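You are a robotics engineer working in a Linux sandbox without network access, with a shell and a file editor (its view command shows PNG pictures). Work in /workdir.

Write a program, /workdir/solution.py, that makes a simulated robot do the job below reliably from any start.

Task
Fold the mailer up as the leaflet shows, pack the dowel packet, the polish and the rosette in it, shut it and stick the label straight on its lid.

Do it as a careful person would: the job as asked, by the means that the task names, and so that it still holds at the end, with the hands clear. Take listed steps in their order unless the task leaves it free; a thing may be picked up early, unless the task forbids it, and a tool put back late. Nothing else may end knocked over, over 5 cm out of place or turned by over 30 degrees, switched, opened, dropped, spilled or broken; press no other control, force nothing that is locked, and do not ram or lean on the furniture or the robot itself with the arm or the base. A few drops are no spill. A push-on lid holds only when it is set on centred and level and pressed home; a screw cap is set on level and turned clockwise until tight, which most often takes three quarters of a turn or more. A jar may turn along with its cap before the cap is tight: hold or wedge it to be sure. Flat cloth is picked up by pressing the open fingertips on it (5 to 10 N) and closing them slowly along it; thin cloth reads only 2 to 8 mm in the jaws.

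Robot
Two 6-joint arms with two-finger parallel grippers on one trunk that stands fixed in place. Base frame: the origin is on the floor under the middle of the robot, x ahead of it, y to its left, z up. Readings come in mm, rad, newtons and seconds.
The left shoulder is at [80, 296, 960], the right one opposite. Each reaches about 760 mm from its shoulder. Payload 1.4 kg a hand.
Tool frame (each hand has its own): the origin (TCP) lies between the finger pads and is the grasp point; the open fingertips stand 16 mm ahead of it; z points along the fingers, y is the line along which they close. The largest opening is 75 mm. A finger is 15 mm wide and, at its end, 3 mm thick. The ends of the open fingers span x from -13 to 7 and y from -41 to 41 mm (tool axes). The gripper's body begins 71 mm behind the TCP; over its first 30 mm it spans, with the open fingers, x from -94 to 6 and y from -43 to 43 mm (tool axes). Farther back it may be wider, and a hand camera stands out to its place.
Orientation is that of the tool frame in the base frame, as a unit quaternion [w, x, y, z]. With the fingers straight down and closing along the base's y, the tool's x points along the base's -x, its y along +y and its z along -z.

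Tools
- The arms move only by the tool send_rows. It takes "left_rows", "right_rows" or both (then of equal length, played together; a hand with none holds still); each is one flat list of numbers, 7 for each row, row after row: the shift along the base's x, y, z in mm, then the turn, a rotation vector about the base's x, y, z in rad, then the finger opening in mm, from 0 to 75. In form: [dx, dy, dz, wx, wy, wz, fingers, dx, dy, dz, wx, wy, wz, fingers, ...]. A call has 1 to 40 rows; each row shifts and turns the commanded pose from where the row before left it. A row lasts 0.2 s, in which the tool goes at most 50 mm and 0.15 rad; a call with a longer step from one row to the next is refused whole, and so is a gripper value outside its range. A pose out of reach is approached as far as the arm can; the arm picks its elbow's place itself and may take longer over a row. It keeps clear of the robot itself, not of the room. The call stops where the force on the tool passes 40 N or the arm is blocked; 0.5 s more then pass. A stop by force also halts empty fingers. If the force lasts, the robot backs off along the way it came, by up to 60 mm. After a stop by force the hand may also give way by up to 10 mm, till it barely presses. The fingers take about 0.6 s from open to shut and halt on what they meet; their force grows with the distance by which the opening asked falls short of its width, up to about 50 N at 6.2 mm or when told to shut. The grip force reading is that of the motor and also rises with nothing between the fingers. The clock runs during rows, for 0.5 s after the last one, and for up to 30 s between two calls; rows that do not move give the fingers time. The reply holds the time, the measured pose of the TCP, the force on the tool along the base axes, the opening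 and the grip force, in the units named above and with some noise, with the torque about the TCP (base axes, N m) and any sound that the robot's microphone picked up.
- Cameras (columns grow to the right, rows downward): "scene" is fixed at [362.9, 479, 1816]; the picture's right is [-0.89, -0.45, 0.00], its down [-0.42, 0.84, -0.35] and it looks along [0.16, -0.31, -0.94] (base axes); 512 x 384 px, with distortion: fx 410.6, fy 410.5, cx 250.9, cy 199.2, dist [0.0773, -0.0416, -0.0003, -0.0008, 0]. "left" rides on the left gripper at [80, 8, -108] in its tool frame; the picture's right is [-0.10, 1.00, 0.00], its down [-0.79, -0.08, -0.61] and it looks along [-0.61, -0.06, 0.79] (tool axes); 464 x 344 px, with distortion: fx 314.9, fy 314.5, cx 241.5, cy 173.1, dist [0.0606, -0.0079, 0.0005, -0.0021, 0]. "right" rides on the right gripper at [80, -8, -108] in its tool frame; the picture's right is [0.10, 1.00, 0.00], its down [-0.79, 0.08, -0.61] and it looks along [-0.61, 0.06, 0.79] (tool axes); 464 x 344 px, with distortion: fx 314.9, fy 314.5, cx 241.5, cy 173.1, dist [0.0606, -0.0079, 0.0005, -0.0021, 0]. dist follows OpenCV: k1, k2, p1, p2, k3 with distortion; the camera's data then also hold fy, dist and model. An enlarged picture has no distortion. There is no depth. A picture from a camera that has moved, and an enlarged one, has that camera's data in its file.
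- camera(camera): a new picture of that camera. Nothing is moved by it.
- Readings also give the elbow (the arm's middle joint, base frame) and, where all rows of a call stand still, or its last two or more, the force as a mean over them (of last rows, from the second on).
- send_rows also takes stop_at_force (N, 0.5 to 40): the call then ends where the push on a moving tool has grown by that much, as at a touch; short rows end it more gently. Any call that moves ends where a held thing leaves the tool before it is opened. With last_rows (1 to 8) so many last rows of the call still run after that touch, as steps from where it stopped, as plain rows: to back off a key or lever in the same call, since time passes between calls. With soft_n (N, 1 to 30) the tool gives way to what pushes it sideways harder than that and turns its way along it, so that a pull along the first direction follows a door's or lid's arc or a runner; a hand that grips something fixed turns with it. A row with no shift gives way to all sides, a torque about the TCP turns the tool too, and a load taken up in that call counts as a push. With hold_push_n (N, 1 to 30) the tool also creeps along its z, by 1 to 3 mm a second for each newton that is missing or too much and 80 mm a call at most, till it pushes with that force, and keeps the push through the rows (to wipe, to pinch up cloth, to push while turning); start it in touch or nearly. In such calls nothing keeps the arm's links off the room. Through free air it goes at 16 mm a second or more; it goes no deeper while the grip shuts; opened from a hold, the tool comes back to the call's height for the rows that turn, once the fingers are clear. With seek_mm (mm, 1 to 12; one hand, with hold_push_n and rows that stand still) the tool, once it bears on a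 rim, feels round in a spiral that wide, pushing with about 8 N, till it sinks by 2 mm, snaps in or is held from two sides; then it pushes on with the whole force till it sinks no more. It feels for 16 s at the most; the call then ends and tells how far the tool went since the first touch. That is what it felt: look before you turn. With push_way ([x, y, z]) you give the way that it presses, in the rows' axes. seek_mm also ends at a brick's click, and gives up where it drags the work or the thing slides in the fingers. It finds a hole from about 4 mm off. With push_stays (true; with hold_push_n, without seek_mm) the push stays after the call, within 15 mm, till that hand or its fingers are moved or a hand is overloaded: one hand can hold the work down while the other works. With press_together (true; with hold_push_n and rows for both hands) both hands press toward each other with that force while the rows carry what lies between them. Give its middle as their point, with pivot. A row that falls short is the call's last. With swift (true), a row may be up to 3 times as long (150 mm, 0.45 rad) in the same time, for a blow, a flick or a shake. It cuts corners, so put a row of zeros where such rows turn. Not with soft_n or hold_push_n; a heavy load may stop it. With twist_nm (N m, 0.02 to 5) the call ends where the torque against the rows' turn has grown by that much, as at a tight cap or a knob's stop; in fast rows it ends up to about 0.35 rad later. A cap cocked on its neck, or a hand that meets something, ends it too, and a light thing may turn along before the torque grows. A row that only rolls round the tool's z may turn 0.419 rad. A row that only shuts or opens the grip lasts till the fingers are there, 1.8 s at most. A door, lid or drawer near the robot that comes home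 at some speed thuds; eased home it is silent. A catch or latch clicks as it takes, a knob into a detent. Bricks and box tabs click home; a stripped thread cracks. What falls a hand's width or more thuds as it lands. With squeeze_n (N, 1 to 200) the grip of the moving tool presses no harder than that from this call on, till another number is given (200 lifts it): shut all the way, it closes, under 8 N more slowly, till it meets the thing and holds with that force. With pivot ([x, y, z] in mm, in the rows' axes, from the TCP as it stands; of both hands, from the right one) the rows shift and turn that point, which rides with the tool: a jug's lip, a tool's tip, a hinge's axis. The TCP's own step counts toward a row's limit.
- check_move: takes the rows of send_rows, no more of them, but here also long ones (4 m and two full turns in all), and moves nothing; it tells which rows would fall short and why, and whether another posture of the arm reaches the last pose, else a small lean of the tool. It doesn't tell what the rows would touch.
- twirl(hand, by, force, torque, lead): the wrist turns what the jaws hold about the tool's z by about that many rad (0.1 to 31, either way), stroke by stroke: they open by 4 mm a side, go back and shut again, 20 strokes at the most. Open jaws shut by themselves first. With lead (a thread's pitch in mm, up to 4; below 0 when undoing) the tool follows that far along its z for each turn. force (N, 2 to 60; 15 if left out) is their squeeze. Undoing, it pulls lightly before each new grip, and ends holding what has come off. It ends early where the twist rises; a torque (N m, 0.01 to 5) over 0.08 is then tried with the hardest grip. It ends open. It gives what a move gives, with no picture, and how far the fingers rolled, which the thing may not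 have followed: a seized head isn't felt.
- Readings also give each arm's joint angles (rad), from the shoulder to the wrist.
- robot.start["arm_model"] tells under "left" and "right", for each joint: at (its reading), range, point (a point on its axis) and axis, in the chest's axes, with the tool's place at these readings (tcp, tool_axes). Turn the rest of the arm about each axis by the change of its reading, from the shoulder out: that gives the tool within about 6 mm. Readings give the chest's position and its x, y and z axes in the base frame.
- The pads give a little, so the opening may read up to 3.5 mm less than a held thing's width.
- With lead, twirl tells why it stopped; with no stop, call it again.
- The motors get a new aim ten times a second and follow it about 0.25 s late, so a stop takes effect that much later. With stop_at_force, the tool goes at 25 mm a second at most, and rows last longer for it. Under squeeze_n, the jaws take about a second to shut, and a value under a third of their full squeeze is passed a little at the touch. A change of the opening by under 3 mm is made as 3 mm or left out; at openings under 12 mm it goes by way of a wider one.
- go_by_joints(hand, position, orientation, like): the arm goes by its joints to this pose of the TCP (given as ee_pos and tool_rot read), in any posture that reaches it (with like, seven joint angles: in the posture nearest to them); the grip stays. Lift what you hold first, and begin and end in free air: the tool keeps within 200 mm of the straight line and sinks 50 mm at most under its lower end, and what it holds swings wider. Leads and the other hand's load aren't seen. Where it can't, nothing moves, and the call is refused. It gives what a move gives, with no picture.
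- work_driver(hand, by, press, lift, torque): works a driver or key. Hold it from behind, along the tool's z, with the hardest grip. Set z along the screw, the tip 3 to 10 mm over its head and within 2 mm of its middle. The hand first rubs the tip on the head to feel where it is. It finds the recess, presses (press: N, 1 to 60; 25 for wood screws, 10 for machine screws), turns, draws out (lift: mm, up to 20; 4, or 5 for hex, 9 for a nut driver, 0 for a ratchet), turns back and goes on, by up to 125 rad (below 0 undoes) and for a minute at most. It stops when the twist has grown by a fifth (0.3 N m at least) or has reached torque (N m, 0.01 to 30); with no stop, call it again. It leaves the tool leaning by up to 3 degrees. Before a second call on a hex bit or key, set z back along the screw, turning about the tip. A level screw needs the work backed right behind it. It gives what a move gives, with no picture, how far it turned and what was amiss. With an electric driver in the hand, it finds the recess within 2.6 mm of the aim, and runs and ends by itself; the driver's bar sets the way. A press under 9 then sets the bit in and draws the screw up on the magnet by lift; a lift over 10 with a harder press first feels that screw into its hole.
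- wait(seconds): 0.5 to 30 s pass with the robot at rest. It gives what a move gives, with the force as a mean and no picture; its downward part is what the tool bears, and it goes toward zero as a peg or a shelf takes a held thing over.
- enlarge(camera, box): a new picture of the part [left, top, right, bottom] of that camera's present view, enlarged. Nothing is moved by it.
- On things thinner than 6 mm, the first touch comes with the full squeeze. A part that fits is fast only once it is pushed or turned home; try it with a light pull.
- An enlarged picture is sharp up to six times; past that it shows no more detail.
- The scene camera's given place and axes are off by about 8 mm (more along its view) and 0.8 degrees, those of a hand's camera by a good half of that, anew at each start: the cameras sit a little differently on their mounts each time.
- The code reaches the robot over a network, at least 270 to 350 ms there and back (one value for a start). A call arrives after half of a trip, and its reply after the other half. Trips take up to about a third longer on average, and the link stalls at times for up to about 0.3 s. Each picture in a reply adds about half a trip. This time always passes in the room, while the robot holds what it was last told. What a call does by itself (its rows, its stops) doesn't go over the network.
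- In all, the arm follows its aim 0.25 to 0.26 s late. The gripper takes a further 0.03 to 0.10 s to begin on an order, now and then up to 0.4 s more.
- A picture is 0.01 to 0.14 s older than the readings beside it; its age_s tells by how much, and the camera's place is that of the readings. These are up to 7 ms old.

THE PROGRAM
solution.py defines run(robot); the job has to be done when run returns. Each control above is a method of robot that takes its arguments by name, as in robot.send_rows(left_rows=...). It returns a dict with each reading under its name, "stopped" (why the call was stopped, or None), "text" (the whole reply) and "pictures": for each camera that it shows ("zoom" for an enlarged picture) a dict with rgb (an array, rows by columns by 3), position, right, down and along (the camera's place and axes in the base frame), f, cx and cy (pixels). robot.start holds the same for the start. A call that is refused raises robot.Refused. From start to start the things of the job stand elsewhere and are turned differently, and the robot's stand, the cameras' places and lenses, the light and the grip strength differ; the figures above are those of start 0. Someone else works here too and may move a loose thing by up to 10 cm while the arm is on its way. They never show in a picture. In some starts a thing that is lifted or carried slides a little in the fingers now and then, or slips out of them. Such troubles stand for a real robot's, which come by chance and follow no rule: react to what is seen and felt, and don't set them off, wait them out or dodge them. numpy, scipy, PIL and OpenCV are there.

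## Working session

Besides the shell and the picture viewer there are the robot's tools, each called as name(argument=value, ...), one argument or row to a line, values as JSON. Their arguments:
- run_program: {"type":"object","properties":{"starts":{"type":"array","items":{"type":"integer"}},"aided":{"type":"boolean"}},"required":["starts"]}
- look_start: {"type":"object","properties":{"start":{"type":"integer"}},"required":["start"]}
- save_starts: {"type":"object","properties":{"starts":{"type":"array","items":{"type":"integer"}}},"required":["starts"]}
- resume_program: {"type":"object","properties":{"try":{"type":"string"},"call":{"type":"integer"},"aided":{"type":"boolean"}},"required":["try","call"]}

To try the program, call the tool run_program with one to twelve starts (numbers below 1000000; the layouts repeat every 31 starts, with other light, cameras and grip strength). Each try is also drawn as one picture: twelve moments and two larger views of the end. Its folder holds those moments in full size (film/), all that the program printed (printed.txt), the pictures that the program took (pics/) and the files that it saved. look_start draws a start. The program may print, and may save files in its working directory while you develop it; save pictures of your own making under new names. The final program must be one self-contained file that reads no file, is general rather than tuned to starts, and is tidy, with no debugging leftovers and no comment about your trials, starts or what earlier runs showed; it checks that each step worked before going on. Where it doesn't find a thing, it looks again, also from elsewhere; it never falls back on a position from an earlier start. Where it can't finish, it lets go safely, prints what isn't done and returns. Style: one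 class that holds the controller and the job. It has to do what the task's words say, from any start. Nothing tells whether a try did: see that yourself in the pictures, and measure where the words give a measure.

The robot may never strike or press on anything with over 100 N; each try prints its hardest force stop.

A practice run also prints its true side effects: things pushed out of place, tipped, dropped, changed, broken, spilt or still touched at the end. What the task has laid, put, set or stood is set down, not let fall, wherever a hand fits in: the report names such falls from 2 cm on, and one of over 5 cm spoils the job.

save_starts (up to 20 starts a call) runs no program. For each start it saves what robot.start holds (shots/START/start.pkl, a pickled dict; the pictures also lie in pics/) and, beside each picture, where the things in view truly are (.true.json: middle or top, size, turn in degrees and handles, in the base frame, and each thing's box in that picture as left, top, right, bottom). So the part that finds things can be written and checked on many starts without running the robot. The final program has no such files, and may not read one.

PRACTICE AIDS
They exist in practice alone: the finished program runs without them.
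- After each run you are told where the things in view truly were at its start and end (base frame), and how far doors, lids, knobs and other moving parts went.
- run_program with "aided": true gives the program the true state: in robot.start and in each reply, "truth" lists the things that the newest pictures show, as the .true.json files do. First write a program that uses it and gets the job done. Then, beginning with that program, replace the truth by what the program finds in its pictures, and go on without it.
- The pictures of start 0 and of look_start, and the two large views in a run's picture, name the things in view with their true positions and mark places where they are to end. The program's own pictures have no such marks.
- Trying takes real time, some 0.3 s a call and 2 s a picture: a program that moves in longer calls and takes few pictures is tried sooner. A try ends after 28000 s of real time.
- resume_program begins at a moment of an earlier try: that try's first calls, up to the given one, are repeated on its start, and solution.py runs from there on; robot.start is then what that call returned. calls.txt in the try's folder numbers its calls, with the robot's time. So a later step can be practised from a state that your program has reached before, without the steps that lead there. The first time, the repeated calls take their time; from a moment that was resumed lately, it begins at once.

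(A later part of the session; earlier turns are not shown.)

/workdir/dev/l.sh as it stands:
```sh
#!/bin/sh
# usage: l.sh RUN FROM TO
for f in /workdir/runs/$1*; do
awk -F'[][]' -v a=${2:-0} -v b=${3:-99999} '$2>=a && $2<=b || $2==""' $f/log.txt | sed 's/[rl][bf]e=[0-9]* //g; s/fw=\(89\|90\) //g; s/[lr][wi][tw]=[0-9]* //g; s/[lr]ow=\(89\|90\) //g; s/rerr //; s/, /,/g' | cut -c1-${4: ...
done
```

```bash
cd /workdir/dev; ./l.sh 085 1085 1300 220
```

```text
[1087] fold put the tuck in 4.5
[1087] plan left (7.2,0,0,-1) 4.5
[1090] refine left [1.0,-1.9,0.3] 109.7 140
[1092] [9,48] plan [0. 0. 0.] extra [0. 0. 0.] l tipM [0.1,25.4,172.5] err [0.1,-0.0,0.0] 0.2 F [1.1,2.0,1.1] g 32.5
[1093]  bw=89 rw=93 lw=88 l=7 t=50 | in ([407.0,106.0,743.0],-101.0)
[1094] [20,62] plan [-0.  -0.  -0.9] extra [-0.  0.  0.] l tipM [-1.3,5.2,153.2] err [-1.3,0.2,-1.8] 0.7 F [-0.1,1.9,1.3] g 40.9
[1095]  bw=90 rw=93 lw=88 l=17 t=64 | in ([407.0,106.0,743.0],-101.0)
[1096] [35,51] plan [-0.  -0.  -1.6] extra [ 0.1 -0.1  0.4] l tipM [-1.5,-18.4,139.9] err [-1.5,0.6,-1.0] 0.7 F [-0.7,2.6,2.0] g 40.6
[1097]  bw=91 rw=93 lw=88 l=26 t=69 | in ([407.0,106.0,746.0],-101.0)
[1098] [36,83] plan [-0.  -0.  -1.8] extra [ 0.2 -0.2  0.7] l tipM [-0.5,-14.4,123.1] err [-0.5,-1.6,2.8] 0.4 F [0.5,0.2,2.9] g 49.6
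[1099]  bw=91 rw=93 lw=88 l=33 t=81 | in ([407.0,106.0,743.0],-101.0)
[1100] [36,83] plan [-0.  -0.  -1.8] extra [ 0.5  0.1 -0.2] l tipM [1.5,-15.8,120.7] err [1.5,-3.0,0.3] 0.7 F [-0.9,0.0,3.6] g 49.6
[1101]  bw=91 rw=93 lw=88 l=34 t=82 | in ([407.0,106.0,743.0],-101.0)
[1102] [46,108] plan [-0. -0. -2.] extra [ 0.3  0.4 -0.4] l tipM [-2.0,-18.5,97.7] err [-2.0,-10.0,3.4] 2.2 F [0.4,-2.1,5.5] g 53.0
[1103]  bw=91 rw=93 lw=88 l=44 t=93 | in ([410.0,106.0,743.0],-101.0)
[1104] [46,108] plan [-0. -0. -2.] extra [ 0.8  1.6 -2.1] l tipM [1.6,-11.1,94.7] err [1.6,-2.6,0.4] 0.7 F [-0.3,-3.1,6.1] g 53.0
[1105]  bw=91 rw=93 lw=88 l=46 t=93 | in ([419.0,103.0,743.0],-101.0)
[1106] wedged [4.1,-2.5,-0.4] 48.2 95.2 95.6 pad 33.4 83.5 130
[1107] [46,108] plan [-0. -0. -2.] extra [ 0.6  1.8 -2.2] l tipM [0.6,2.5,94.5] err [0.6,6.8,-1.2] 1.3 F [0.3,-3.8,2.5] g 49.0
[1108]  bw=91 rw=93 lw=88 l=46 t=100 | in ([432.0,99.0,743.0],-101.0)
[1109] [46,108] plan [-0. -0. -2.] extra [ 0.4  1.1 -1.5] l tipM [2.0,3.6,93.5] err [2.0,7.9,-2.2] 1.5 F [-0.5,0.3,5.2] g 46.8
[1110]  bw=91 rw=93 lw=88 l=47 t=98 | in ([432.0,99.0,743.0],-101.0)
[1111] wedged [4.6,-3.0,-0.2] 38.2 123.7 115.9 pad 43.2 47.4 127
[1112] [54,108] plan [-0.  -0.  -2.2] extra [-0.   0.2 -0.3] l tipM [0.6,-9.3,85.7] err [0.6,4.6,1.4] 0.6 F [-1.0,2.3,3.0] g 46.8
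[1113]  bw=91 rw=93 lw=88 l=55 t=95 | in ([425.0,101.0,743.0],-101.0)
[1114] [54,108] plan [-0.  -0.  -2.2] extra [-0.1 -0.2 -0.3] l tipM [-0.2,-14.0,81.7] err [-0.2,-0.1,-2.6] 0.7 F [0.6,0.4,2.7] g 46.5
[1115]  bw=91 rw=93 lw=88 l=59 t=88 | in ([425.0,102.0,743.0],-101.0)
[1116] wedged [8.8,-4.8,-0.4] 61.2 92.8 91.4 pad 26.3 89.7 131
[1117] [54,108] plan [-0.  -0.  -2.2] extra [-0.2 -0.4  0.5] l tipM [-1.9,-15.4,86.7] err [-1.9,-6.7,-2.0] 1.7 F [0.6,-2.1,2.0] g 41.9
[1118]  bw=91 rw=93 lw=88 l=60 t=77 | in ([427.0,103.0,743.0],-101.0)
[1119] [54,108] plan [-0.  -0.  -2.2] extra [0.  0.2 0.4] l tipM [-1.7,-16.6,85.6] err [-1.7,-7.9,-3.1] 1.9 F [0.1,-0.3,2.4] g 41.9
[1120]  bw=91 rw=93 lw=88 l=60 t=77 | in ([427.0,103.0,743.0],-101.0)
[1121] wedged [10.3,-6.2,-0.7] 61.2 85.2 81.7 pad 24.0 85.5 129
[1122] [54,108] plan [-0.  -0.  -2.2] extra [0.2 0.8 0.6] l tipM [-0.5,0.2,92.3] err [-0.5,3.6,-0.8] 0.7 F [0.5,-2.7,2.1] g 36.0
[1123]  bw=91 rw=93 lw=88 l=59 t=70 | in ([445.0,98.0,743.0],-101.0)
[1124] [54,108] plan [-0.  -0.  -2.2] extra [0.1 0.3 1.2] l tipM [1.0,0.3,91.7] err [1.0,3.8,-1.4] 0.6 F [0.9,0.3,2.7] g 36.0
[1125]  bw=91 rw=93 lw=88 l=59 t=70 | in ([445.0,98.0,743.0],-101.0)
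[1126] wedged [12.1,-5.5,-0.3] 45.9 118.8 98.3 pad 36.9 46.9 124
[1127] [70,108] plan [-0.  -0.  -2.2] extra [-0.1 -0.2  2. ] l tipM [-0.2,-12.6,72.3] err [-0.2,1.4,0.3] 0.4 F [-0.1,1.0,0.6] g 36.0
[1128]  bw=91 rw=93 lw=88 l=72 t=58 | in ([445.0,98.0,743.0],-101.0)
[1129] wedged [24.0,-12.7,-0.1] 72.5 74.4 68.0 pad 27.1 71.8 129
[1132] MARK done t 3210.8
[1133] match 1 65.7 180.1 ['tuck']
[1135] match 2 73.4 314.0 []
[1135] seen [425.4,99.0,-100.9] bw=90 l=37 t=51 lw=88 rw=94 | true rw=93 lw=88 l=34 t=52 (([429.0,101.0,743.0],-100.0),([425.0,102.0,741.0],-100.0)) 6.3
[1135] MARK put the tuck in t 3220.3
[1135] fold put the tuck in 12.9
[1135] plan left (4.05,-3,0,1) 12.9
[1138] refine left [-3.7,0.2,4.0] 61.6 64
[1142] [37,51] plan [0. 0. 0.] extra [0. 0. 0.] l tipM [-0.7,-22.9,137.1] err [-0.7,-2.8,1.2] 0.5 F [-0.2,0.3,1.6] g 41.9
[1143]  bw=90 rw=93 lw=88 l=36 t=53 | in ([430.0,101.0,743.0],-100.0)
[1144] [38,65] plan [-0.  -0.  -0.9] extra [ 0.   0.3 -0.4] l tipM [-1.7,-20.5,122.7] err [-1.7,-2.3,-2.5] 0.7 F [-0.7,-0.8,1.6] g 49.9
[1145]  bw=90 rw=93 lw=88 l=43 t=57 | in ([438.0,101.0,743.0],-100.0)
[1146] [43,54] plan [-0.  -0.  -1.6] extra [0.2 0.4 0.2] l tipM [0.2,-23.4,118.6] err [0.2,2.9,-5.4] 0.2 F [0.4,2.7,0.2] g 47.1
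[1147]  bw=90 rw=93 lw=88 l=45 t=58 | in ([440.0,100.0,743.0],-100.0)
[1148] [40,83] plan [-0.  -0.  -1.8] extra [0.3 0.  1.7] l tipM [0.2,-17.6,112.6] err [0.2,-2.3,1.1] 0.5 F [-0.6,-2.0,1.5] g 53.9
[1149]  bw=90 rw=93 lw=88 l=47 t=59 | in ([447.0,99.0,743.0],-100.0)
[1150] [50,108] plan [-0. -0. -2.] extra [0.3 0.3 1.3] l tipM [1.6,-9.6,88.9] err [1.6,-2.3,3.4] 0.8 F [0.5,-0.8,1.9] g 62.0
[1151]  bw=90 rw=93 lw=88 l=61 t=59 | in ([453.0,97.0,743.0],-100.0)
[1152] [50,108] plan [-0. -0. -2.] extra [-0.   0.6  0.4] l tipM [1.2,-9.5,86.7] err [1.2,-2.1,1.2] 0.7 F [0.2,-1.1,2.3] g 62.0
[1153]  bw=90 rw=93 lw=88 l=62 t=59 | in ([453.0,97.0,743.0],-100.0)
[1154] wedged [2.3,0.8,0.0] 43.6 105.1 90.5 pad 47.3 26.7 107
[1155] [50,108] plan [-0. -0. -2.] extra [-0.2  0.9 -0. ] l tipM [0.2,-7.9,83.2] err [0.3,1.3,1.0] 0.5 F [-0.3,0.5,2.5] g 58.9
[1156]  bw=90 rw=93 lw=88 l=66 t=59 | in ([453.0,97.0,743.0],-100.0)
[1157] wedged [4.1,1.3,0.0] 45.7 108.2 92.0 pad 46.0 20.8 105
[1158] [54,108] plan [-0.  -0.  -2.2] extra [-0.2  0.8 -0.2] l tipM [0.1,-9.6,76.0] err [0.1,3.9,-1.0] 0.7 F [0.3,1.6,1.6] g 58.9
[1159]  bw=91 rw=93 lw=88 l=72 t=58 | in ([453.0,97.0,743.0],-100.0)
[1160] [54,108] plan [-0.  -0.  -2.2] extra [-0.1  0.4  0.2] l tipM [-1.8,-9.0,74.6] err [-1.8,4.5,-2.4] 0.7 F [0.3,-0.9,4.0] g 58.9
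[1161]  bw=91 rw=93 lw=88 l=73 t=58 | in ([453.0,97.0,743.0],-100.0)
[1162] wedged [6.2,1.9,0.2] 47.5 109.4 95.2 pad 52.7 16.5 98
[1163] [70,108] plan [-0.  -0.  -2.2] extra [ 0.2 -0.2  1. ] l tipM [-1.7,-26.2,56.9] err [-1.7,-3.9,1.1] 0.9 F [0.6,1.8,2.7] g 58.9
[1164]  bw=91 rw=93 lw=88 l=84 t=57 | in ([438.0,103.0,743.0],-98.0)
[1165] [70,108] plan [-0.  -0.  -2.2] extra [0.3 0.5 0.2] l tipM [-0.2,-26.2,56.1] err [-0.2,-4.0,0.3] 0.7 F [0.6,-1.8,6.4] g 58.9
[1166]  bw=91 rw=93 lw=88 l=84 t=57 | in ([438.0,103.0,743.0],-97.0)
[1167] wedged [7.0,1.4,2.0] 85.2 56.1 87.7 pad 21.7 47.2 168
[1170] MARK done t 3290.1
[1173] match 1 77.8 213.6 ['tuck']
[1175] match 2 78.6 415.9 []
[1175] seen [441.0,97.1,-97.4] bw=94 l=46 t=60 lw=16 rw=92 | true bw=91 rw=93 lw=88 l=50 t=56 (([445.0,99.0,743.0],-97.0),([441.0,100.0,741.0],-97.0)) 7.0
[1175] MARK put the tuck in t 3300.1
[1175] fold fold the left wing None
[1177] FAILURE the mailer offers no hold by which to slide it ['shut_once','fold_once','relocate','routes']
[1178] match 1 69.8 174.7 []
[1178] seen [445.8,96.9,-97.4] bw=99 l=42 t=60 lw=111 rw=92 | true  (([445.0,99.0,743.0],-97.0),([441.0,100.0,741.0],-97.0)) 1.8
[1178] fold put the tuck in 17.2
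[1178] Traceback (most recent call last):
  File "/workdir/dev/wrap.py",line 82,in go_on
    s.persist(step);s.mark('STEP '+name)
    ~~~~~~~~~^^^^^^
  File "/workdir/dev/job.py",line 2551,in persist
    if not step():
           ~~~~^^
  File "/workdir/dev/job.py",line 2425,in shut_once
    return self.fold_once(self.next_flaps)
           ~~~~~~~~~~~~~~^^^^^^^^^^^^^^^^^
  File "/workdir/dev/job.py",line 2407,in fold_once
    self.begin(name)
    ~~~~~~~~~~^^^^^^
  File "/workdir/dev/wrap.py",line 88,in begin
                                          ^^^^^^^^^^^^^^^^^^^^^^^^^^^^^^^^^
TimeoutError: tries put the tuck in
```

```bash
cd /workdir/dev; wc -l src/*.py; cat src/10_head.py; cat src/60_fold.py
```

```text
   457 src/10_head.py
   373 src/20_arm.py
   250 src/30_vision.py
   147 src/40_find.py
   146 src/45_inspect.py
   241 src/50_plan.py
   349 src/60_fold.py
   313 src/70_do.py
   306 src/80_job.py
  2582 total
"""Fold a mailer from its flat blank, pack three things in it, shut it and label it.

Units are mm, N and degrees; joint angles are in rad. Poses are those of the true fingertips. The box's own frame
has its origin under the middle of the base, x to the right of the box, y toward the lid and z up.
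"""
import re
from collections import Counter
from functools import partial
from itertools import product

import cv2
import numpy as np
from scipy.ndimage import distance_transform_edt, map_coordinates, uniform_filter1d
from scipy.optimize import least_squares
from scipy.sparse import csr_matrix
from scipy.sparse.csgraph import dijkstra
from scipy.spatial import cKDTree
from scipy.spatial.distance import cdist
from scipy.spatial.transform import Rotation

TABLE = 740.0
CARD = 3.0
X, Y, Z = np.eye(3)
MIDDLE = np.array([450.0, 150.0, TABLE])

SIDES = {"left": -1, "right": 1}
OTHER = {"left": "right", "right": "left"}
JOINTS = [0, 1, 3, 4, 5, 6]
TIP = np.array([-1.0, 0.0, 16.0])
DOWN = np.diag([-1.0, 1.0, -1.0])
FRICTION = np.radians([0.36, 1.45, 0.95, 0.85, 0.9, 0.78])
# Spread of the commanded pose (shift, turn) and of the joints' friction: at first, and what each move adds.
DOUBT = np.r_[[3.0] * 3, [0.008] * 3, 0.25 * FRICTION]
DRIFT = np.r_[[0.25] * 3, [0.0004] * 3, 0.015 * FRICTION]
DEADBAND = np.radians([0.05, 0.05, 0.07, 0.1, 0.1, 0.3])
PLAY = np.radians([0.2, 0.08, 0.05, 0.06, 0.1, 0.09])
STIFFNESS = np.array([80e3, 80e3, 80e3, 11e3, 11e3, 11e3])
# Spread of an arm's errors: joint zeros, foot shift and tilt, camera shift and turn, sag, link lengths.
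ARM_ERRORS = np.r_[0.015, 0.03, 0.03, 0.04, 0.04, 0.05, [10.0] * 3, 0.006, 0.012, 0.005, [4.5] * 3, [0.007] * 3,
                   0.002, 0.002, 0.01, [3.0] * 4]
ARM_USUAL = np.r_[np.zeros(10), -0.022, np.zeros(10), -5, 0, -2, -3]

# Balls that cover a hand, from the fingertips back: x, y, z from the tips, the finger they ride on, radius.
HAND = np.array([(x, s * y, z, s, r) for x, y, z, r in
                 [(0, 1, -5, 6), (-1, 2, -17, 7), (-13, 2, -20, 7), (-4, 5, -38, 10), (-24, 5, -40, 10),
                  (-7, 9, -60, 13), (-30, 9, -60, 13), (-50, 9, -66, 13),
                  (-10, 12, -80, 15), (-44, 12, -80, 15), (-78, 12, -82, 15)] for s in (-1, 1)]
                + [(x, y, -101, 0, 17) for x in (-9, -44, -78) for y in (-40, -14, 14, 40)]
                + [(-44, 0, -140, 0, 36), (-44, 0, -182, 0, 38), (8, 0, -135, 0, 14), (35, 0, -133, 0, 13),
                   (58, 0, -130, 0, 13), (84, 0, -127, 0, 26)], float)
# Points along the four edges of a finger, from the tip of its pad.
FINGER = np.array([(x, y, -back) for back in np.arange(0, 56, 1.5)
                   for x in (7, -7 - 0.75 * back) for y in (0, np.interp(back, (0, 2, 28, 58), (1.5, 3, 7, 19)))])
# Balls along the links: link, part of its length, offset toward the wrist's motor, radius.
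ARM = [(2, 1.0, 64, 44), (2, 0.5, 14, 44), (1, 1.0, 0, 46), (1, 0.8, 0, 42), (1, 0.6, 0, 46), (1, 0.4, 0, 52),
       (1, 0.2, 0, 54), (1, 0.0, 0, 56), (0, 0.6, 0, 60), (0, 0.25, 0, 60)]
RADII = np.r_[HAND[:, 4], [ball[3] for ball in ARM]]
UPPER_ARM = len(RADII) - 2
# How much nearer each ball may come to the card and the table while the fingers work on them.
TOUCH = np.r_[[60] * 6, [16] * 16, np.zeros(len(RADII) - 22)]

# The blank's right half: parent, a point on the hinge, the way out from the hinge, outline.
HALF_BLANK = {
    "base": (None, (0, 0), (0, 1), [(0, -51.6), (93.2, -51.6), (93.2, 51.6), (0, 51.6)]),
    "front wall": ("base", (0, -51.6), (0, -1),
                   [(0, -93), (5.2, -94.4), (9.1, -98.2), (10.5, -103.8), (89.7, -103.8), (89.7, -51.6), (0, -51.6)]),
    "back wall": ("base", (0, 51.6), (0, 1), [(0, 51.6), (89.7, 51.6), (89.7, 104.6), (0, 104.6)]),
    "lid": ("back wall", (0, 104.6), (0, 1), [(0, 104.6), (81.5, 104.6), (81.5, 204), (0, 204)]),
    "tuck": ("lid", (0, 204), (0, 1),
             [(0, 204), (77, 204), (77, 229.5), (75.6, 237), (70.7, 245.3), (63, 250.2), (55, 251.7), (0, 251.7)]),
    "front ear": ("front wall", (89.7, -72), (1, 0),
                  [(89.7, -101.8), (111, -100.4), (135.5, -85.8), (135.5, -58.3), (131.5, -54), (89.7, -54)]),
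    "back ear": ("back wall", (89.7, 72), (1, 0),
                 [(89.7, 54.7), (131.5, 54.7), (135.7, 58.5), (135.7, 86), (111, 100.6), (89.7, 102.3)]),
    "wing": ("lid", (81.5, 137), (1, 0), [(81.5, 107), (88.5, 108.3), (96.5, 112), (104.5, 118.5), (112, 127.5),
                                          (125.4, 149.5), (125.4, 182.5), (81.5, 197.5)]),
    "outer wall": ("base", (93.2, 0), (1, 0),
                   [(93.2, -51.6), (100, -52.6), (146.2, -52.6), (146.2, 52.4), (100, 52.4), (93.2, 51.6)]),
    "wall top": ("outer wall", (146.2, 0), (1, 0), [(146.2, -48.8), (153.15, -48.4), (153.15, 48.4), (146.2, 48.8)]),
    "inner wall": ("wall top", (153.15, 0), (1, 0), [(153.15, -48.4), (202, -45.7), (202, -9), (204.4, -8),
                                                     (204.4, 8), (202, 9), (202, 45.7), (153.15, 48.4)]),
}
# For some panels: the last one in their row, the row's length, and how far out it is pushed once it stands upright.
ROWS = {"front wall": ("front wall", 52.2, 39), "back wall": ("tuck", 200.1, 80),
        "left outer wall": ("left inner wall", 108.8, 84), "right outer wall": ("right inner wall", 108.8, 84)}
LID_FLAPS = ("tuck", "left wing", "right wing")
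SLOT = (83.6, 88.0, 10.7)
# A crease gives way at this moment for each mm of its length, and keeps a share of the angle beyond its give.
CREASE, KEEPS, GIVE = 0.75, 0.64, 14.0
CLAMP = 26.0
BALANCE = np.array([0.0, 52.0, 0.0])

# The things to pack: length, width (0 if round), height.
THINGS = {"dowel packet": (56, 36, 20), "polish": (45, 0, 18), "rosette": (42, 0, 18)}
SPOTS = {"dowel packet": (0, -15), "polish": (39, 22), "rosette": (-39, 22)}
LABEL = (60.0, 80.0)
# Where the label's middle goes, and how far it stands out from the fingertips that hold it.
LABEL_SPOT = np.array([25.0, 2.0, 56.0])
OVERHANG = 66.0
FEEDER = (120.0, 118.0, 75.0)
# How an edge shows: against what is not card, against other card, or by the dashes of its cut flutes.
BARE, SHADE, FLUTES = range(3)
CELL = 4.0
GRID = np.stack(np.meshgrid(np.arange(120, 1000, CELL), np.arange(-680, 760, CELL), [TABLE], indexing="ij"), -1)[:, :, 0]


def vec(*a):
    return np.array(a, float)


def unit(v):
    return v / np.linalg.norm(v, axis=-1, keepdims=True)


def exp(v):
    return cv2.Rodrigues(np.asarray(v, float))[0]


def log(R):
    w = 0.5 * vec(R[2, 1] - R[1, 2], R[0, 2] - R[2, 0], R[1, 0] - R[0, 1])
    s, c = np.linalg.norm(w), 0.5 * (np.trace(R) - 1)
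    if s < 1e-4:
        return w if c > 0 else cv2.Rodrigues(R)[0].ravel()
    return w * np.arctan2(s, c) / s


def turn(axis, degrees):
    return exp(np.asarray(axis) * np.radians(degrees))


def cos(degrees):
    return np.cos(np.radians(degrees))


def sin(degrees):
    return np.sin(np.radians(degrees))


def heading(v):
    return np.degrees(np.arctan2(v[1], v[0]))


def wrap(degrees, period=360):
    return (degrees + period / 2) % period - period / 2


def cross(a, b):
    return np.stack([a[..., 1] * b[..., 2] - a[..., 2] * b[..., 1], a[..., 2] * b[..., 0] - a[..., 0] * b[..., 2],
                     a[..., 0] * b[..., 1] - a[..., 1] * b[..., 0]], -1)


def dot(a, b):
    return (a * b).sum(-1)


def tool_axes(along, across):
    """Axes of a hand whose fingers point one way and close as nearly as they can along another."""
    z = unit(np.asarray(along, float))
    y = unit(across - z * (z @ across))
    return np.array([cross(y, z), y, z]).T


def pusher(push, tilt, lean, flip):
    """Axes of a hand that closes along a level way; its tips tilt ahead along that way and lean to its left."""
    tilted = turn(cross(Z, push), -tilt)
    return tool_axes(tilted @ turn(push, lean) @ -Z, flip * tilted @ push)


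def grip_pose(foot, heading, lean):
    """Where the fingertips are, and the hand's axes, when it grips a thing that stands at a place."""
    R = turn(Z, heading) @ pusher(X, 0, lean, -1)
    return foot + 13 * Z + 6 * R[:, 2], R


def leaning(rng, most, count):
    """Random axes of a hand that points down or leans by up to so much."""
    angles = rng.uniform((0, 0, -180), (360, most, 180), (count, 3))
    return Rotation.from_euler("ZYZ", angles, degrees=True).as_matrix() @ DOWN


def reaching(foot, tips):
    """Axes of a hand that leans out from its arm's foot as suits the reach to these places."""
    out = (tips - foot)[..., :2]
    tilt = np.interp(np.linalg.norm(out, axis=-1), (250, 450, 680), (0, -22, -52))
    return Rotation.from_euler("ZY", np.stack([heading(out.T), tilt], -1), degrees=True).as_matrix() @ DOWN


def levers(tcp, R, points, axes):
    """How far the hand's weight hangs out from the shoulder, the elbow and the wrist."""
    return cross(tcp + R @ vec(-40, 0, -120) - points[1:4], axes[1:4])[:, 2]


def line(a, b, step):
    """Postures along the straight way from one to another."""
    n = int(np.abs((b - a) * [1.3, 1.3, 1.1, 0.8, 0.8, 0.6]).max() / step) + 1
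    return a + (b - a) * (np.arange(n)[:, None] + 1) / n


def camera_axes(pic):
    u, _, vt = np.linalg.svd(np.array([pic["right"], pic["down"], pic["along"]], float).T)
    return u @ vt


def pixel(d, pic):
    """Pixels of points given in the camera's own axes."""
    z = np.maximum(d[..., 2], 1.0)
    x, y = d[..., 0] / z, d[..., 1] / z
    k = pic.get("dist", np.zeros(5))
    r2 = np.minimum(x * x + y * y, 2.0)
    m = 1 + k[0] * r2 + k[1] * r2 * r2
    return np.stack([pic["f"] * (x * m + 2 * k[2] * x * y + k[3] * (r2 + 2 * x * x)) + pic["cx"],
                     pic.get("fy", pic["f"]) * (y * m + k[2] * (r2 + 2 * y * y) + 2 * k[3] * x * y) + pic["cy"]], -1)


def project(points, pic):
    return pixel((points - pic["at"]) @ pic["R"], pic)


def rays(uv, pic):
    """Unit rays through pixels, in the base frame."""
    d = np.zeros(np.shape(uv)[:-1] + (3,)) + Z
    for _ in range(4):
        d[..., :2] += (uv - pixel(d, pic)) / pic["f"]
    return unit(d) @ pic["R"].T


def sample(image, uv, outside=0.0):
    return map_coordinates(image, np.moveaxis(uv[..., ::-1], -1, 0), order=1, cval=outside)


def on_plane(uv, pic, z):
    """Where the rays through pixels meet a level plane."""
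    d = rays(np.asarray(uv, float), pic)
    return pic["at"] + d * ((z - pic["at"][2]) / np.minimum(d[..., 2], -1e-3))[..., None]


def blobs(mask):
    """Outlines of the separate parts of a mask."""
    found = cv2.findContours(mask.astype(np.uint8), cv2.RETR_EXTERNAL, cv2.CHAIN_APPROX_NONE)[0]
    return [contour[:, 0] for contour in found if len(contour) > 12]


def filled(shape, polygon):
    return cv2.fillPoly(np.zeros(shape, np.uint8), [np.round(polygon).astype(np.int32)], 1) > 0


def hull(points):
    return cv2.convexHull(np.asarray(points, np.float32))[:, 0]


def block(middle, size, yaw=0.0):
    """Points through a box, or a disc if it has no width, that stands at a place on the table."""
    length, width, height = size
    if width:
        plan = np.array(list(product(*(np.linspace(-a / 2, a / 2, int(a / 10) + 2) for a in (length, width)))))
    else:
        plan = np.array([(r * cos(a), r * sin(a)) for r in (length / 5, length / 2) for a in range(0, 360, 20)])
    points = [np.c_[plan, np.full(len(plan), z)] for z in np.linspace(0, height, int(height / 12) + 2)]
    return np.concatenate(points) @ turn(Z, yaw).T + vec(middle[0], middle[1], TABLE)


def disc(radius):
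    return cv2.getStructuringElement(cv2.MORPH_ELLIPSE, (2 * radius + 1,) * 2)


def blank_panels():
    """Each panel's hinge, its map (4 pixels a mm), and points over its face and along its rim."""
    panels = {}
    for part, (parent, hinge, way, outline) in HALF_BLANK.items():
        outline = np.array(outline, float)
        if way[0] == 0:
            layouts = [(part, parent, 1, np.r_[outline, outline[::-1] * [-1, 1]])]
        else:
            layouts = [(f"{side} {part}", parent if parent in panels else f"{side} {parent}", s, outline[::s] * [s, 1])
                       for side, s in SIDES.items()]
        for name, mother, s, polygon in layouts:
            polygon = polygon[(polygon[:, 0] != 0) | (part == "front wall") & (polygon[:, 1] < -60)]
            loops = [polygon] + [vec((a, -SLOT[2]), (a, SLOT[2]), (b, SLOT[2]), (b, -SLOT[2]))
                                 for a, b in (SLOT[:2], (-SLOT[1], -SLOT[0])) if part == "base"]
            rim, normals = [], []
            for loop in loops:
                for a, b in zip(loop, np.roll(loop, -1, 0)):
                    length = np.linalg.norm(b - a)
                    count = int((length - 1) / 4)
                    for u in (np.arange(count) + 0.5) / max(count, 1):
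                        rim.append([*(a + (b - a) * (1.5 + u * (length - 3)) / length), CARD / 2])
                        normals.append([(b - a)[1] / length, (a - b)[0] / length, 0])
            corner = polygon.min(0) - 1
            image = np.zeros((4 * (np.ptp(polygon, axis=0) + 2)).astype(int)[::-1], np.uint8)
            cv2.fillPoly(image, [np.round(4 * (loop - corner)).astype(np.int32) for loop in loops], 1)
            face = np.argwhere(image[14::28, 14::28])[:, ::-1] * 7 + 3.5 + corner
            out = vec(s * way[0], way[1], 0)
            panels[name] = dict(parent=mother, hinge=vec(s * hinge[0], hinge[1], CARD / 2), out=out, axis=cross(out, Z),
                                corner=corner, map=image, rim=np.array(rim), normals=np.array(normals),
                                points=np.r_[rim, np.c_[face, np.full(len(face), CARD / 2)]],
                                chain=[name] + (panels[mother]["chain"] if mother else []))
            reach = (polygon - panels[name]["hinge"][:2]) @ out[:2]
            panels[name]["moment"] = CREASE * np.ptp(polygon[reach < 1] @ cross(out, Z)[:2])
    return panels


def over(name, points):
    """Which points, given in the flat blank's frame, lie over or under a panel."""
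    panel = PANELS[name]
    size = np.array(panel["map"].shape[::-1])
    u, v = np.clip(4 * (points[:, :2] - panel["corner"]) + 0.5, 0, size - 1).astype(int).T
    return panel["map"][v, u] > 0


PANELS = blank_panels()
NAMES = list(PANELS)
# All points along the panels' rims: their panels, their ways out, and which lie on a cut, not on a crease.
RIM, OUTWARD = (np.concatenate([PANELS[name][key] for name in NAMES]) for key in ("rim", "normals"))
OWNER = np.repeat(np.arange(len(NAMES)), [len(PANELS[name]["rim"]) for name in NAMES])
CUT = ~np.any([over(name, RIM + 0.7 * OUTWARD) for name in NAMES], 0)
# The panel of each of the card's points.
SOURCE = np.repeat(np.arange(len(NAMES)), [len(PANELS[name]["points"]) for name in NAMES])
# For each crease, the panels that it carries.
< truncated lines 330-604 >
...lf.lay_out(angles, [name], script, choices, self.presses(self.base_area() + self.side_areas(angles)))

    @staticmethod
    def flap_way(angles, name, top, along, reach, lever, gives, slope, veer, roll):
        """The shut fingers sweep an ear or a wing round toward the panel that bears it, which gives way a little."""
        panel, rest, wall = PANELS[name], angles[name], PANELS[name]["parent"]
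        point, inward = vec(panel["hinge"][0], along, 0) + reach * panel["out"], -PANELS[wall]["out"]
        way = []
        for angle in np.linspace(rest, top, 10):
            give = np.interp(angle - rest, (0, 15), (0, 1)) * np.interp(angle, (20, 90, 150), gives)
            folds = {name: angle, wall: angles[wall] + give}
            R = tool_axes(-panel["out"] * cos(slope) - Z * sin(slope), inward) @ turn(Z, roll)
            R = turn(cross(panel["out"], inward), np.interp(angle, (30, 130), veer)) @ R
            tip, normal = touching({**angles, **folds}, name, point, R, 0)
            way.append(stop(tip, R, 0, folds, normal * spring(name, rest, angle) / lever))
        first = way[0]
        outside = first["tip"] + 10 * (panel["out"] * sin(rest) - inward * cos(rest))
        return [stop(outside - back * first["R"][:, 2], first["R"]) for back in (55, 0)] + way

    @staticmethod
    def flap_choices(slopes, veers):
        return [(abs(slope - slopes[2]) / 15 + abs(veer[0] - veers[0][0]) / 10 + (roll % 180 > 0), slope, veer, roll)
                for slope, veer, roll in product(slopes, veers, range(0, 360, 45))]

    def ear_work(self, angles, name):
        script = partial(self.flap_way, angles, name, 158, 1.05 * PANELS[name]["hinge"][1], 31, 31, (6, 0, -10))
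        choices = self.flap_choices((30, 42, 55, 70), ((0, 0), (0, 30), (-20, -20), (-20, 10), (15, 35)))
        return self.lay_out(angles, [name], script, choices, self.presses(self.base_area() + self.side_areas(angles)))

    def wing_work(self, angles, name):
        """The fingers come from the front and begin on the wing's edge, for the lid yields first to a push nearer in."""
        script = partial(self.flap_way, angles, name, 163, 149, 31, 26, (10, 0, -17))
        choices = self.flap_choices((15, 23, 31, 42), ((42, 42), (42, 25), (52, 52), (35, 55), (32, 32)))
        cards = [card_points({**pushed_back(angles), name: angle}) for angle in np.linspace(angles[name], 163, 10)]
        return dict(self.lay_out(angles, [name], script, choices), holds=self.clear_of([self.clamps(SIDES, True)], cards))

    def roll_work(self, angles, side):
        """One finger raises a creased side wall and backs it, while the other pushes its inner part over and down."""
        s, names = SIDES[side], [f"{side} {part}" for part in ("outer wall", "wall top", "inner wall")]
        outer, top, inner = (angles[name] for name in names)
        # The two upper creases' angles, the pad's distance from the last one, the hand's least tilt, the push.
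        steps = [*np.linspace((top, inner, 38, 10, 0), (80, 70, 43, 10, 2.2), 6),
                 (76, 86, 38, 5, 2.4), (68, 104, 32, 0, 2.4), (64, 116, 27, 0, 2.4)]

        def script(across, flatter, lean, flip):
            way, steep = [], np.interp(top + inner, (55, 80), (60, 50)) - flatter
            for angle in np.linspace(outer - 3, 89, 5):
                R = pusher(-s * X, np.interp(angle, (40, 80), (45, steep)), lean, flip)
                pad, normal = touching({**angles, names[0]: angle}, names[0], vec(s * 133, across, 0), R, -flip)
                way.append(stop(pad + flip * 37 * R[:, 1], R, 74, {names[0]: angle}, normal * (angle - outer) / 35))
            for *folds, reach, least, push in steps:
                folds, point = dict(zip(names, (89, *folds))), vec(s * (153 + reach), across, 0)
                x, _, z = placed({**angles, **folds}, names[2], point)
                slant = max(least, heading((96 - s * x, z - 41)))
                R = pusher(-s * X, slant, lean, flip)
                pad, normal = touching({**angles, **folds}, names[2], point, R, flip)
                opening = (max(95 - s * pad[0], 0) + 1) / cos(slant)
                way.append(stop(pad - flip * opening / 2 * R[:, 1], R, opening, folds, normal * push - 2 * s * X))
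            first = way[0]
            start = [stop(first["tip"] + 8 * s * X - back * first["R"][:, 2], first["R"], 74) for back in (50, 0)]
            return start + way + [stop(way[-1]["tip"] - 55 * R[:, 2], R, 24, folds)]

        choices = [(lean / 10 + abs(y) / 12 + flatter / 2, y, flatter, -s * lean, flip) for y, flatter, lean, flip in
                   product((-24, -12, 0, 12), (0, 5), (5, 15, 25, 35), (1, -1))]
        return self.lay_out(angles, row_and_ears(side), script, choices, self.presses(self.base_area((-10 * s, -70 * s))),
                            *[self.clamps([OTHER[side]])] * int(locked(angles, OTHER[side])))

    def tuck_work(self, angles, top):
        """While the other hand holds the lid, the shut fingers push the tuck round, at first by its edge."""
        rest = angles["tuck"]

        def script(across, tilt, lean, flip):
            R, way = pusher(Y, tilt, lean, flip), []
            for angle in np.linspace(rest, top, 9):
                tip, normal = touching({**angles, "tuck": angle}, "tuck", vec(across, 237, 0), R, 0)
                way.append(stop(tip, R, 0, {"tuck": angle}, normal * spring("tuck", rest, angle) / 23))
            outside = way[0]["tip"] - 10 * unit(way[0]["force"])
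            return [stop(outside + back * (Z - 0.4 * R[:, 2]), R) for back in (35, 0)] + way

        choices = [(abs(lean) / 10 + abs(across) / 20 + abs(tilt - 35) / 4, across, tilt, lean, flip) for across, tilt, lean, flip in
                   product((-30, 0, 30), (20, 28, 35, 45), (-30, -15, 0, 15, 30), (1, -1))]
        return self.lay_out(angles, ["tuck"], script, choices, self.clamps(lid=panel_frames(angles)["lid"]))

    def enter_work(self, angles):
        """The fingers straddle the crease between lid and tuck, squeeze the tuck past the front wall and press the lid home."""
        upright = 90 - angles["back wall"]
        lid, tuck = angles["lid"] - upright, angles["tuck"]
        seat = np.clip(lid + 8, 40, 50)
        # The lid's and the tuck's angles, the front pad's distance from their crease, the tilt, the jaws' slack, the push.
        marks = [(lid, tuck, 34, -12, 7, 0), (0.6 * lid + 0.4 * seat - 2, tuck + 14, 35, -12, 7, 0.9),
                 (0.15 * lid + 0.85 * seat - 1, tuck + 3, 35, -11, 6, 1.6), (seat - 5, 83, 36, 0.8 * seat - 44, 4, 1.8),
                 (seat + 5, 108, 35, 0.8 * seat - 42, 4, 2)]

        def script(least, lean, flip):
            way, corner = [], -7 * abs(sin(lean))
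            for *folds, reach, tilt, slack, push in marks:
                folds, tilt = {"lid": folds[0] + upright, "tuck": folds[1]}, max(tilt, least)
                frames, R = panel_frames({**angles, **folds}), pusher(Y, tilt, lean, flip)
                (top, on_top), (front, on_front), closing = frames["lid"], frames["tuck"], flip * R[:, 1]
                pad = front @ vec(0, 204 + reach, 0) + on_front
                opening = min((on_top - pad) @ top[:, 2] / (closing @ top[:, 2]) + slack, 70)
                way.append(stop(pad + opening / 2 * closing + corner * R[:, 2], R, opening, folds, -push * Z))
            back = (pad + opening * closing - on_top) @ top
            for *folds, tilt, opening, push in [(54, 108, tilt + 46 - seat, opening, 2.2), (70, 108, tilt + 62 - seat, opening, 2.2),
                                                (78, 97, 6, 62, 3), (85, 93, 0, 68, 3.5), (91, 90, 0, 68, 4)]:
                folds, R = {"lid": folds[0] + upright, "tuck": folds[1]}, pusher(Y, tilt, lean, flip)
                tip = placed({**angles, **folds}, "lid", back) + R @ vec(0, -flip * opening / 2, corner)
                way.append(stop(tip, R, opening, folds, -push * Z))
            return [stop(way[0]["tip"] + height * Z, pusher(Y, max(tilt, least), lean, flip), way[0]["opening"])
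                    for height, tilt in ((45, 10), (18, -4))] + way

        choices = [(lean ** 2 / 25 + (least + 12) ** 2 / 20, least, lean, flip)
                   for least, lean, flip in product((-12, -7, -3, 0), (-20, -10, 0, 10, 20), (1, -1))]
        return self.lay_out(angles, ["lid", "front wall"], script, choices)

    def home_work(self, angles):
        """Both fingertips press the lid home near its front edge."""
        def script(across, tilt, flip):
            R, way = pusher(X, 0, tilt, flip), []
            for angle, push in zip(np.linspace(angles["lid"] - 2, 91, 5), (0, 3, 4, 4, 6)):
                tip = placed({**angles, "lid": angle}, "lid", vec(across, 184, 0)) + sole(R) * Z
                way.append(stop(tip, R, 28, {"lid": angle}, -push * Z))
            return [stop(way[0]["tip"] + height * Z, R, 28) for height in (45, 10)] + way

        choices = [(abs(tilt) / 10 + abs(across) / 10, across, tilt, flip)
                   for across, tilt, flip in product((-25, 0, 25), range(-45, 46, 15), (1, -1))]
        return self.lay_out(angles, ["lid"], script, choices)

    def grips(self, name):
        """Headings and leans in which the right hand can take a thing off the table, with their room to spare."""
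        thing, (length, width, _) = self.things[name], THINGS[name]
        found = np.array(list(product(thing["yaw"] + np.arange(0, 360, 90 if width else 15), range(10, 61, 5))))
        tips, Rs = (np.array(part) for part in zip(*(grip_pose(thing["middle"] * [1, 1, 0] + TABLE * Z, *grip) for grip in found)))
        q, slack = self.solve("right", np.stack([tips, tips + 70 * Z], 1), Rs[:, None])
        self.map_room(without=name)
        gaps = self.gaps(self.balls("right", q, 72.0), *self.surroundings("right")[:2]) + 9 * (np.arange(len(RADII)) < 6)
        self.map_room()
        spare = np.minimum(gaps.min((1, 2)), 60 * slack.min(1) - 3)
        return found[spare > 2], np.minimum(spare[spare > 2], 10)

    def pack_work(self, angles, name):
        """The right hand, leaning away from the lid, sets a thing down in the tray, clear of what is packed."""
        (length, width, height), (grips, spare), rng = THINGS[name], self.grips(name), np.random.default_rng(2)
        if not len(grips):
            raise Failure(f"the {name} is out of reach")
        card, packed = cKDTree(card_points(angles)), cKDTree(np.concatenate([[1e3 * Z], *self.packed.values()]))

        def script(x, y, heading, lean, grip, yaw):
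            tip, R = grip_pose(vec(x, y, CARD + 1 + length / 2 * abs(sin(lean - grip[1]))), heading, lean)
            opening = (length if abs(cos(yaw - heading)) > 0.5 or not width else width) + 9
            return [stop(tip + share * (Z - lean / 90 * Y), R, opening) for share in (95, 65, 40, 20, 0)]

        choices = []
        for n in rng.integers(len(grips), size=1500):
            x, y, heading, lean = rng.normal((*SPOTS[name], 0, grips[n, 1]), (6, 5, 12 if width else 20, 8))
            settings = x, y, heading, lean, grips[n], heading + self.things[name]["yaw"] - grips[n, 0]
            way, body = script(*settings), block((x, y), THINGS[name], settings[-1]) + (CARD - TABLE) * Z
            balls = np.array([s["tip"] + (HAND[:, :3] + np.outer(HAND[:, 3], Y) * s["opening"] / 2) @ s["R"].T for s in way])
            over_floor = balls[..., 2] > 15
            gap = min((card.query(balls)[0] - HAND[:, 4])[over_floor].min(), (packed.query(balls)[0] - HAND[:, 4]).min() + 3,
                      packed.query(body)[0].min(), *(np.r_[70, 49] - body[:, :2].max(0)), *(body[:, :2].min(0) + [70, 46]))
            if gap > 0 and abs(lean - grips[n, 1]) < 16:
                choices.append((20 - 2 * min(gap, 6) - spare[n] / 2 + abs(lean - grips[n, 1]) / 5
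                                + np.hypot(*(vec(x, y) - SPOTS[name])) / 4 - 5, *settings))
        if not choices:
            raise Failure(f"there is no room for the {name}")
        return dict(self.lay_out(angles, ["base"], script, sorted(choices, key=lambda choice: choice[0])[:120]), hands=["right"])

    def peel_way(self, tilt, lean, flip):
        """The fingertips' places on their way round the label's free end and up off the feeder, and the hand's axes."""
        middle, yaw = self.label
        inward = -turn(Z, yaw) @ X
        marks = np.array([(-45, 45), (-30, 0), (0, 0), (9, 22), (15, 36), (21, 50), (21, 85)])
        return middle + (LABEL[1] / 2 - OVERHANG) * inward + marks @ [inward, Z], pusher(inward, tilt, lean, flip)

    @staticmethod
    def lay_way(side, grip, reach=OVERHANG, aside=0.0, skew=0.0):
        """The label's far edge goes onto the lid, the rest is lowered round that edge, and the open jaws draw back."""
        ahead, R = side * Y, pusher(side * Y, 52, grip[1] + skew, grip[2])
        far = LABEL_SPOT + LABEL[1] / 2 * ahead - aside * cross(Z, ahead)
        tips = [far + reach * (Z * sin(slope) - ahead * cos(slope)) + height * Z
                for slope, height in ((38, 60), (38, 22), (38, 0), (23, 0), (11, 0), (3, 0))]
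        opened = tips[-1] + 8 * grip[2] * R[:, 1]
        return [stop(tip, R) for tip in tips] + [stop(opened - back * ahead + up * Z, R, 16)
                                                 for back, up in ((0, 0), (30, 0), (50, 45))]

    def label_grips(self):
        """The hand that best reaches the label on its feeder, and the grips in which it can take it, with their drawbacks."""
        found = []
        for hand, *grip in product(SIDES, (44, 52, 60), (-20, 0, 20), (1, -1)):
            q, slack = self.solve(hand, *self.peel_way(*grip))
            gaps = self.gaps(self.balls(hand, q, 34.0), *self.surroundings(hand)[:2])[:, 22:]
            spare = min(gaps.min(), 80 * slack.min() - 4, 10)
            if spare > 0:
                found.append((10 - spare + abs(grip[0] - 52) / 4 + abs(grip[1]) / 5, hand, grip))
        if not found:
            raise Failure("the label is out of reach")
        return min(found)[1], [(drawback, grip) for drawback, hand, grip in found if hand == min(found)[1]]

    def label_work(self, angles, hand, grips):
        """A hand lays the label on the lid, from the front or from behind."""
        choices = [(drawback, side, grip) for drawback, grip in grips for side in (1, -1)]
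        return dict(self.lay_out(angles, ["base"], self.lay_way, choices), hands=[hand])

    def dab_work(self, angles, middle):
        """Both fingertips press the label down, from one end to the other."""
        def script(side, lean, flip):
            R = pusher(X, 0, lean, flip)
            tips = [middle + side * y * Y + sole(R) * Z for y in (30, 10, -10, -30)]
            return [stop(tip, R, 28) for tip in (tips[0] + 45 * Z, *tips, tips[-1] + 45 * Z)]

        choices = [(abs(lean) / 10 + (side < 0), side, lean, flip)
                   for side, lean, flip in product((1, -1), range(-45, 46, 15), (1, -1))]
        return self.lay_out(angles, ["base"], script, choices)
```

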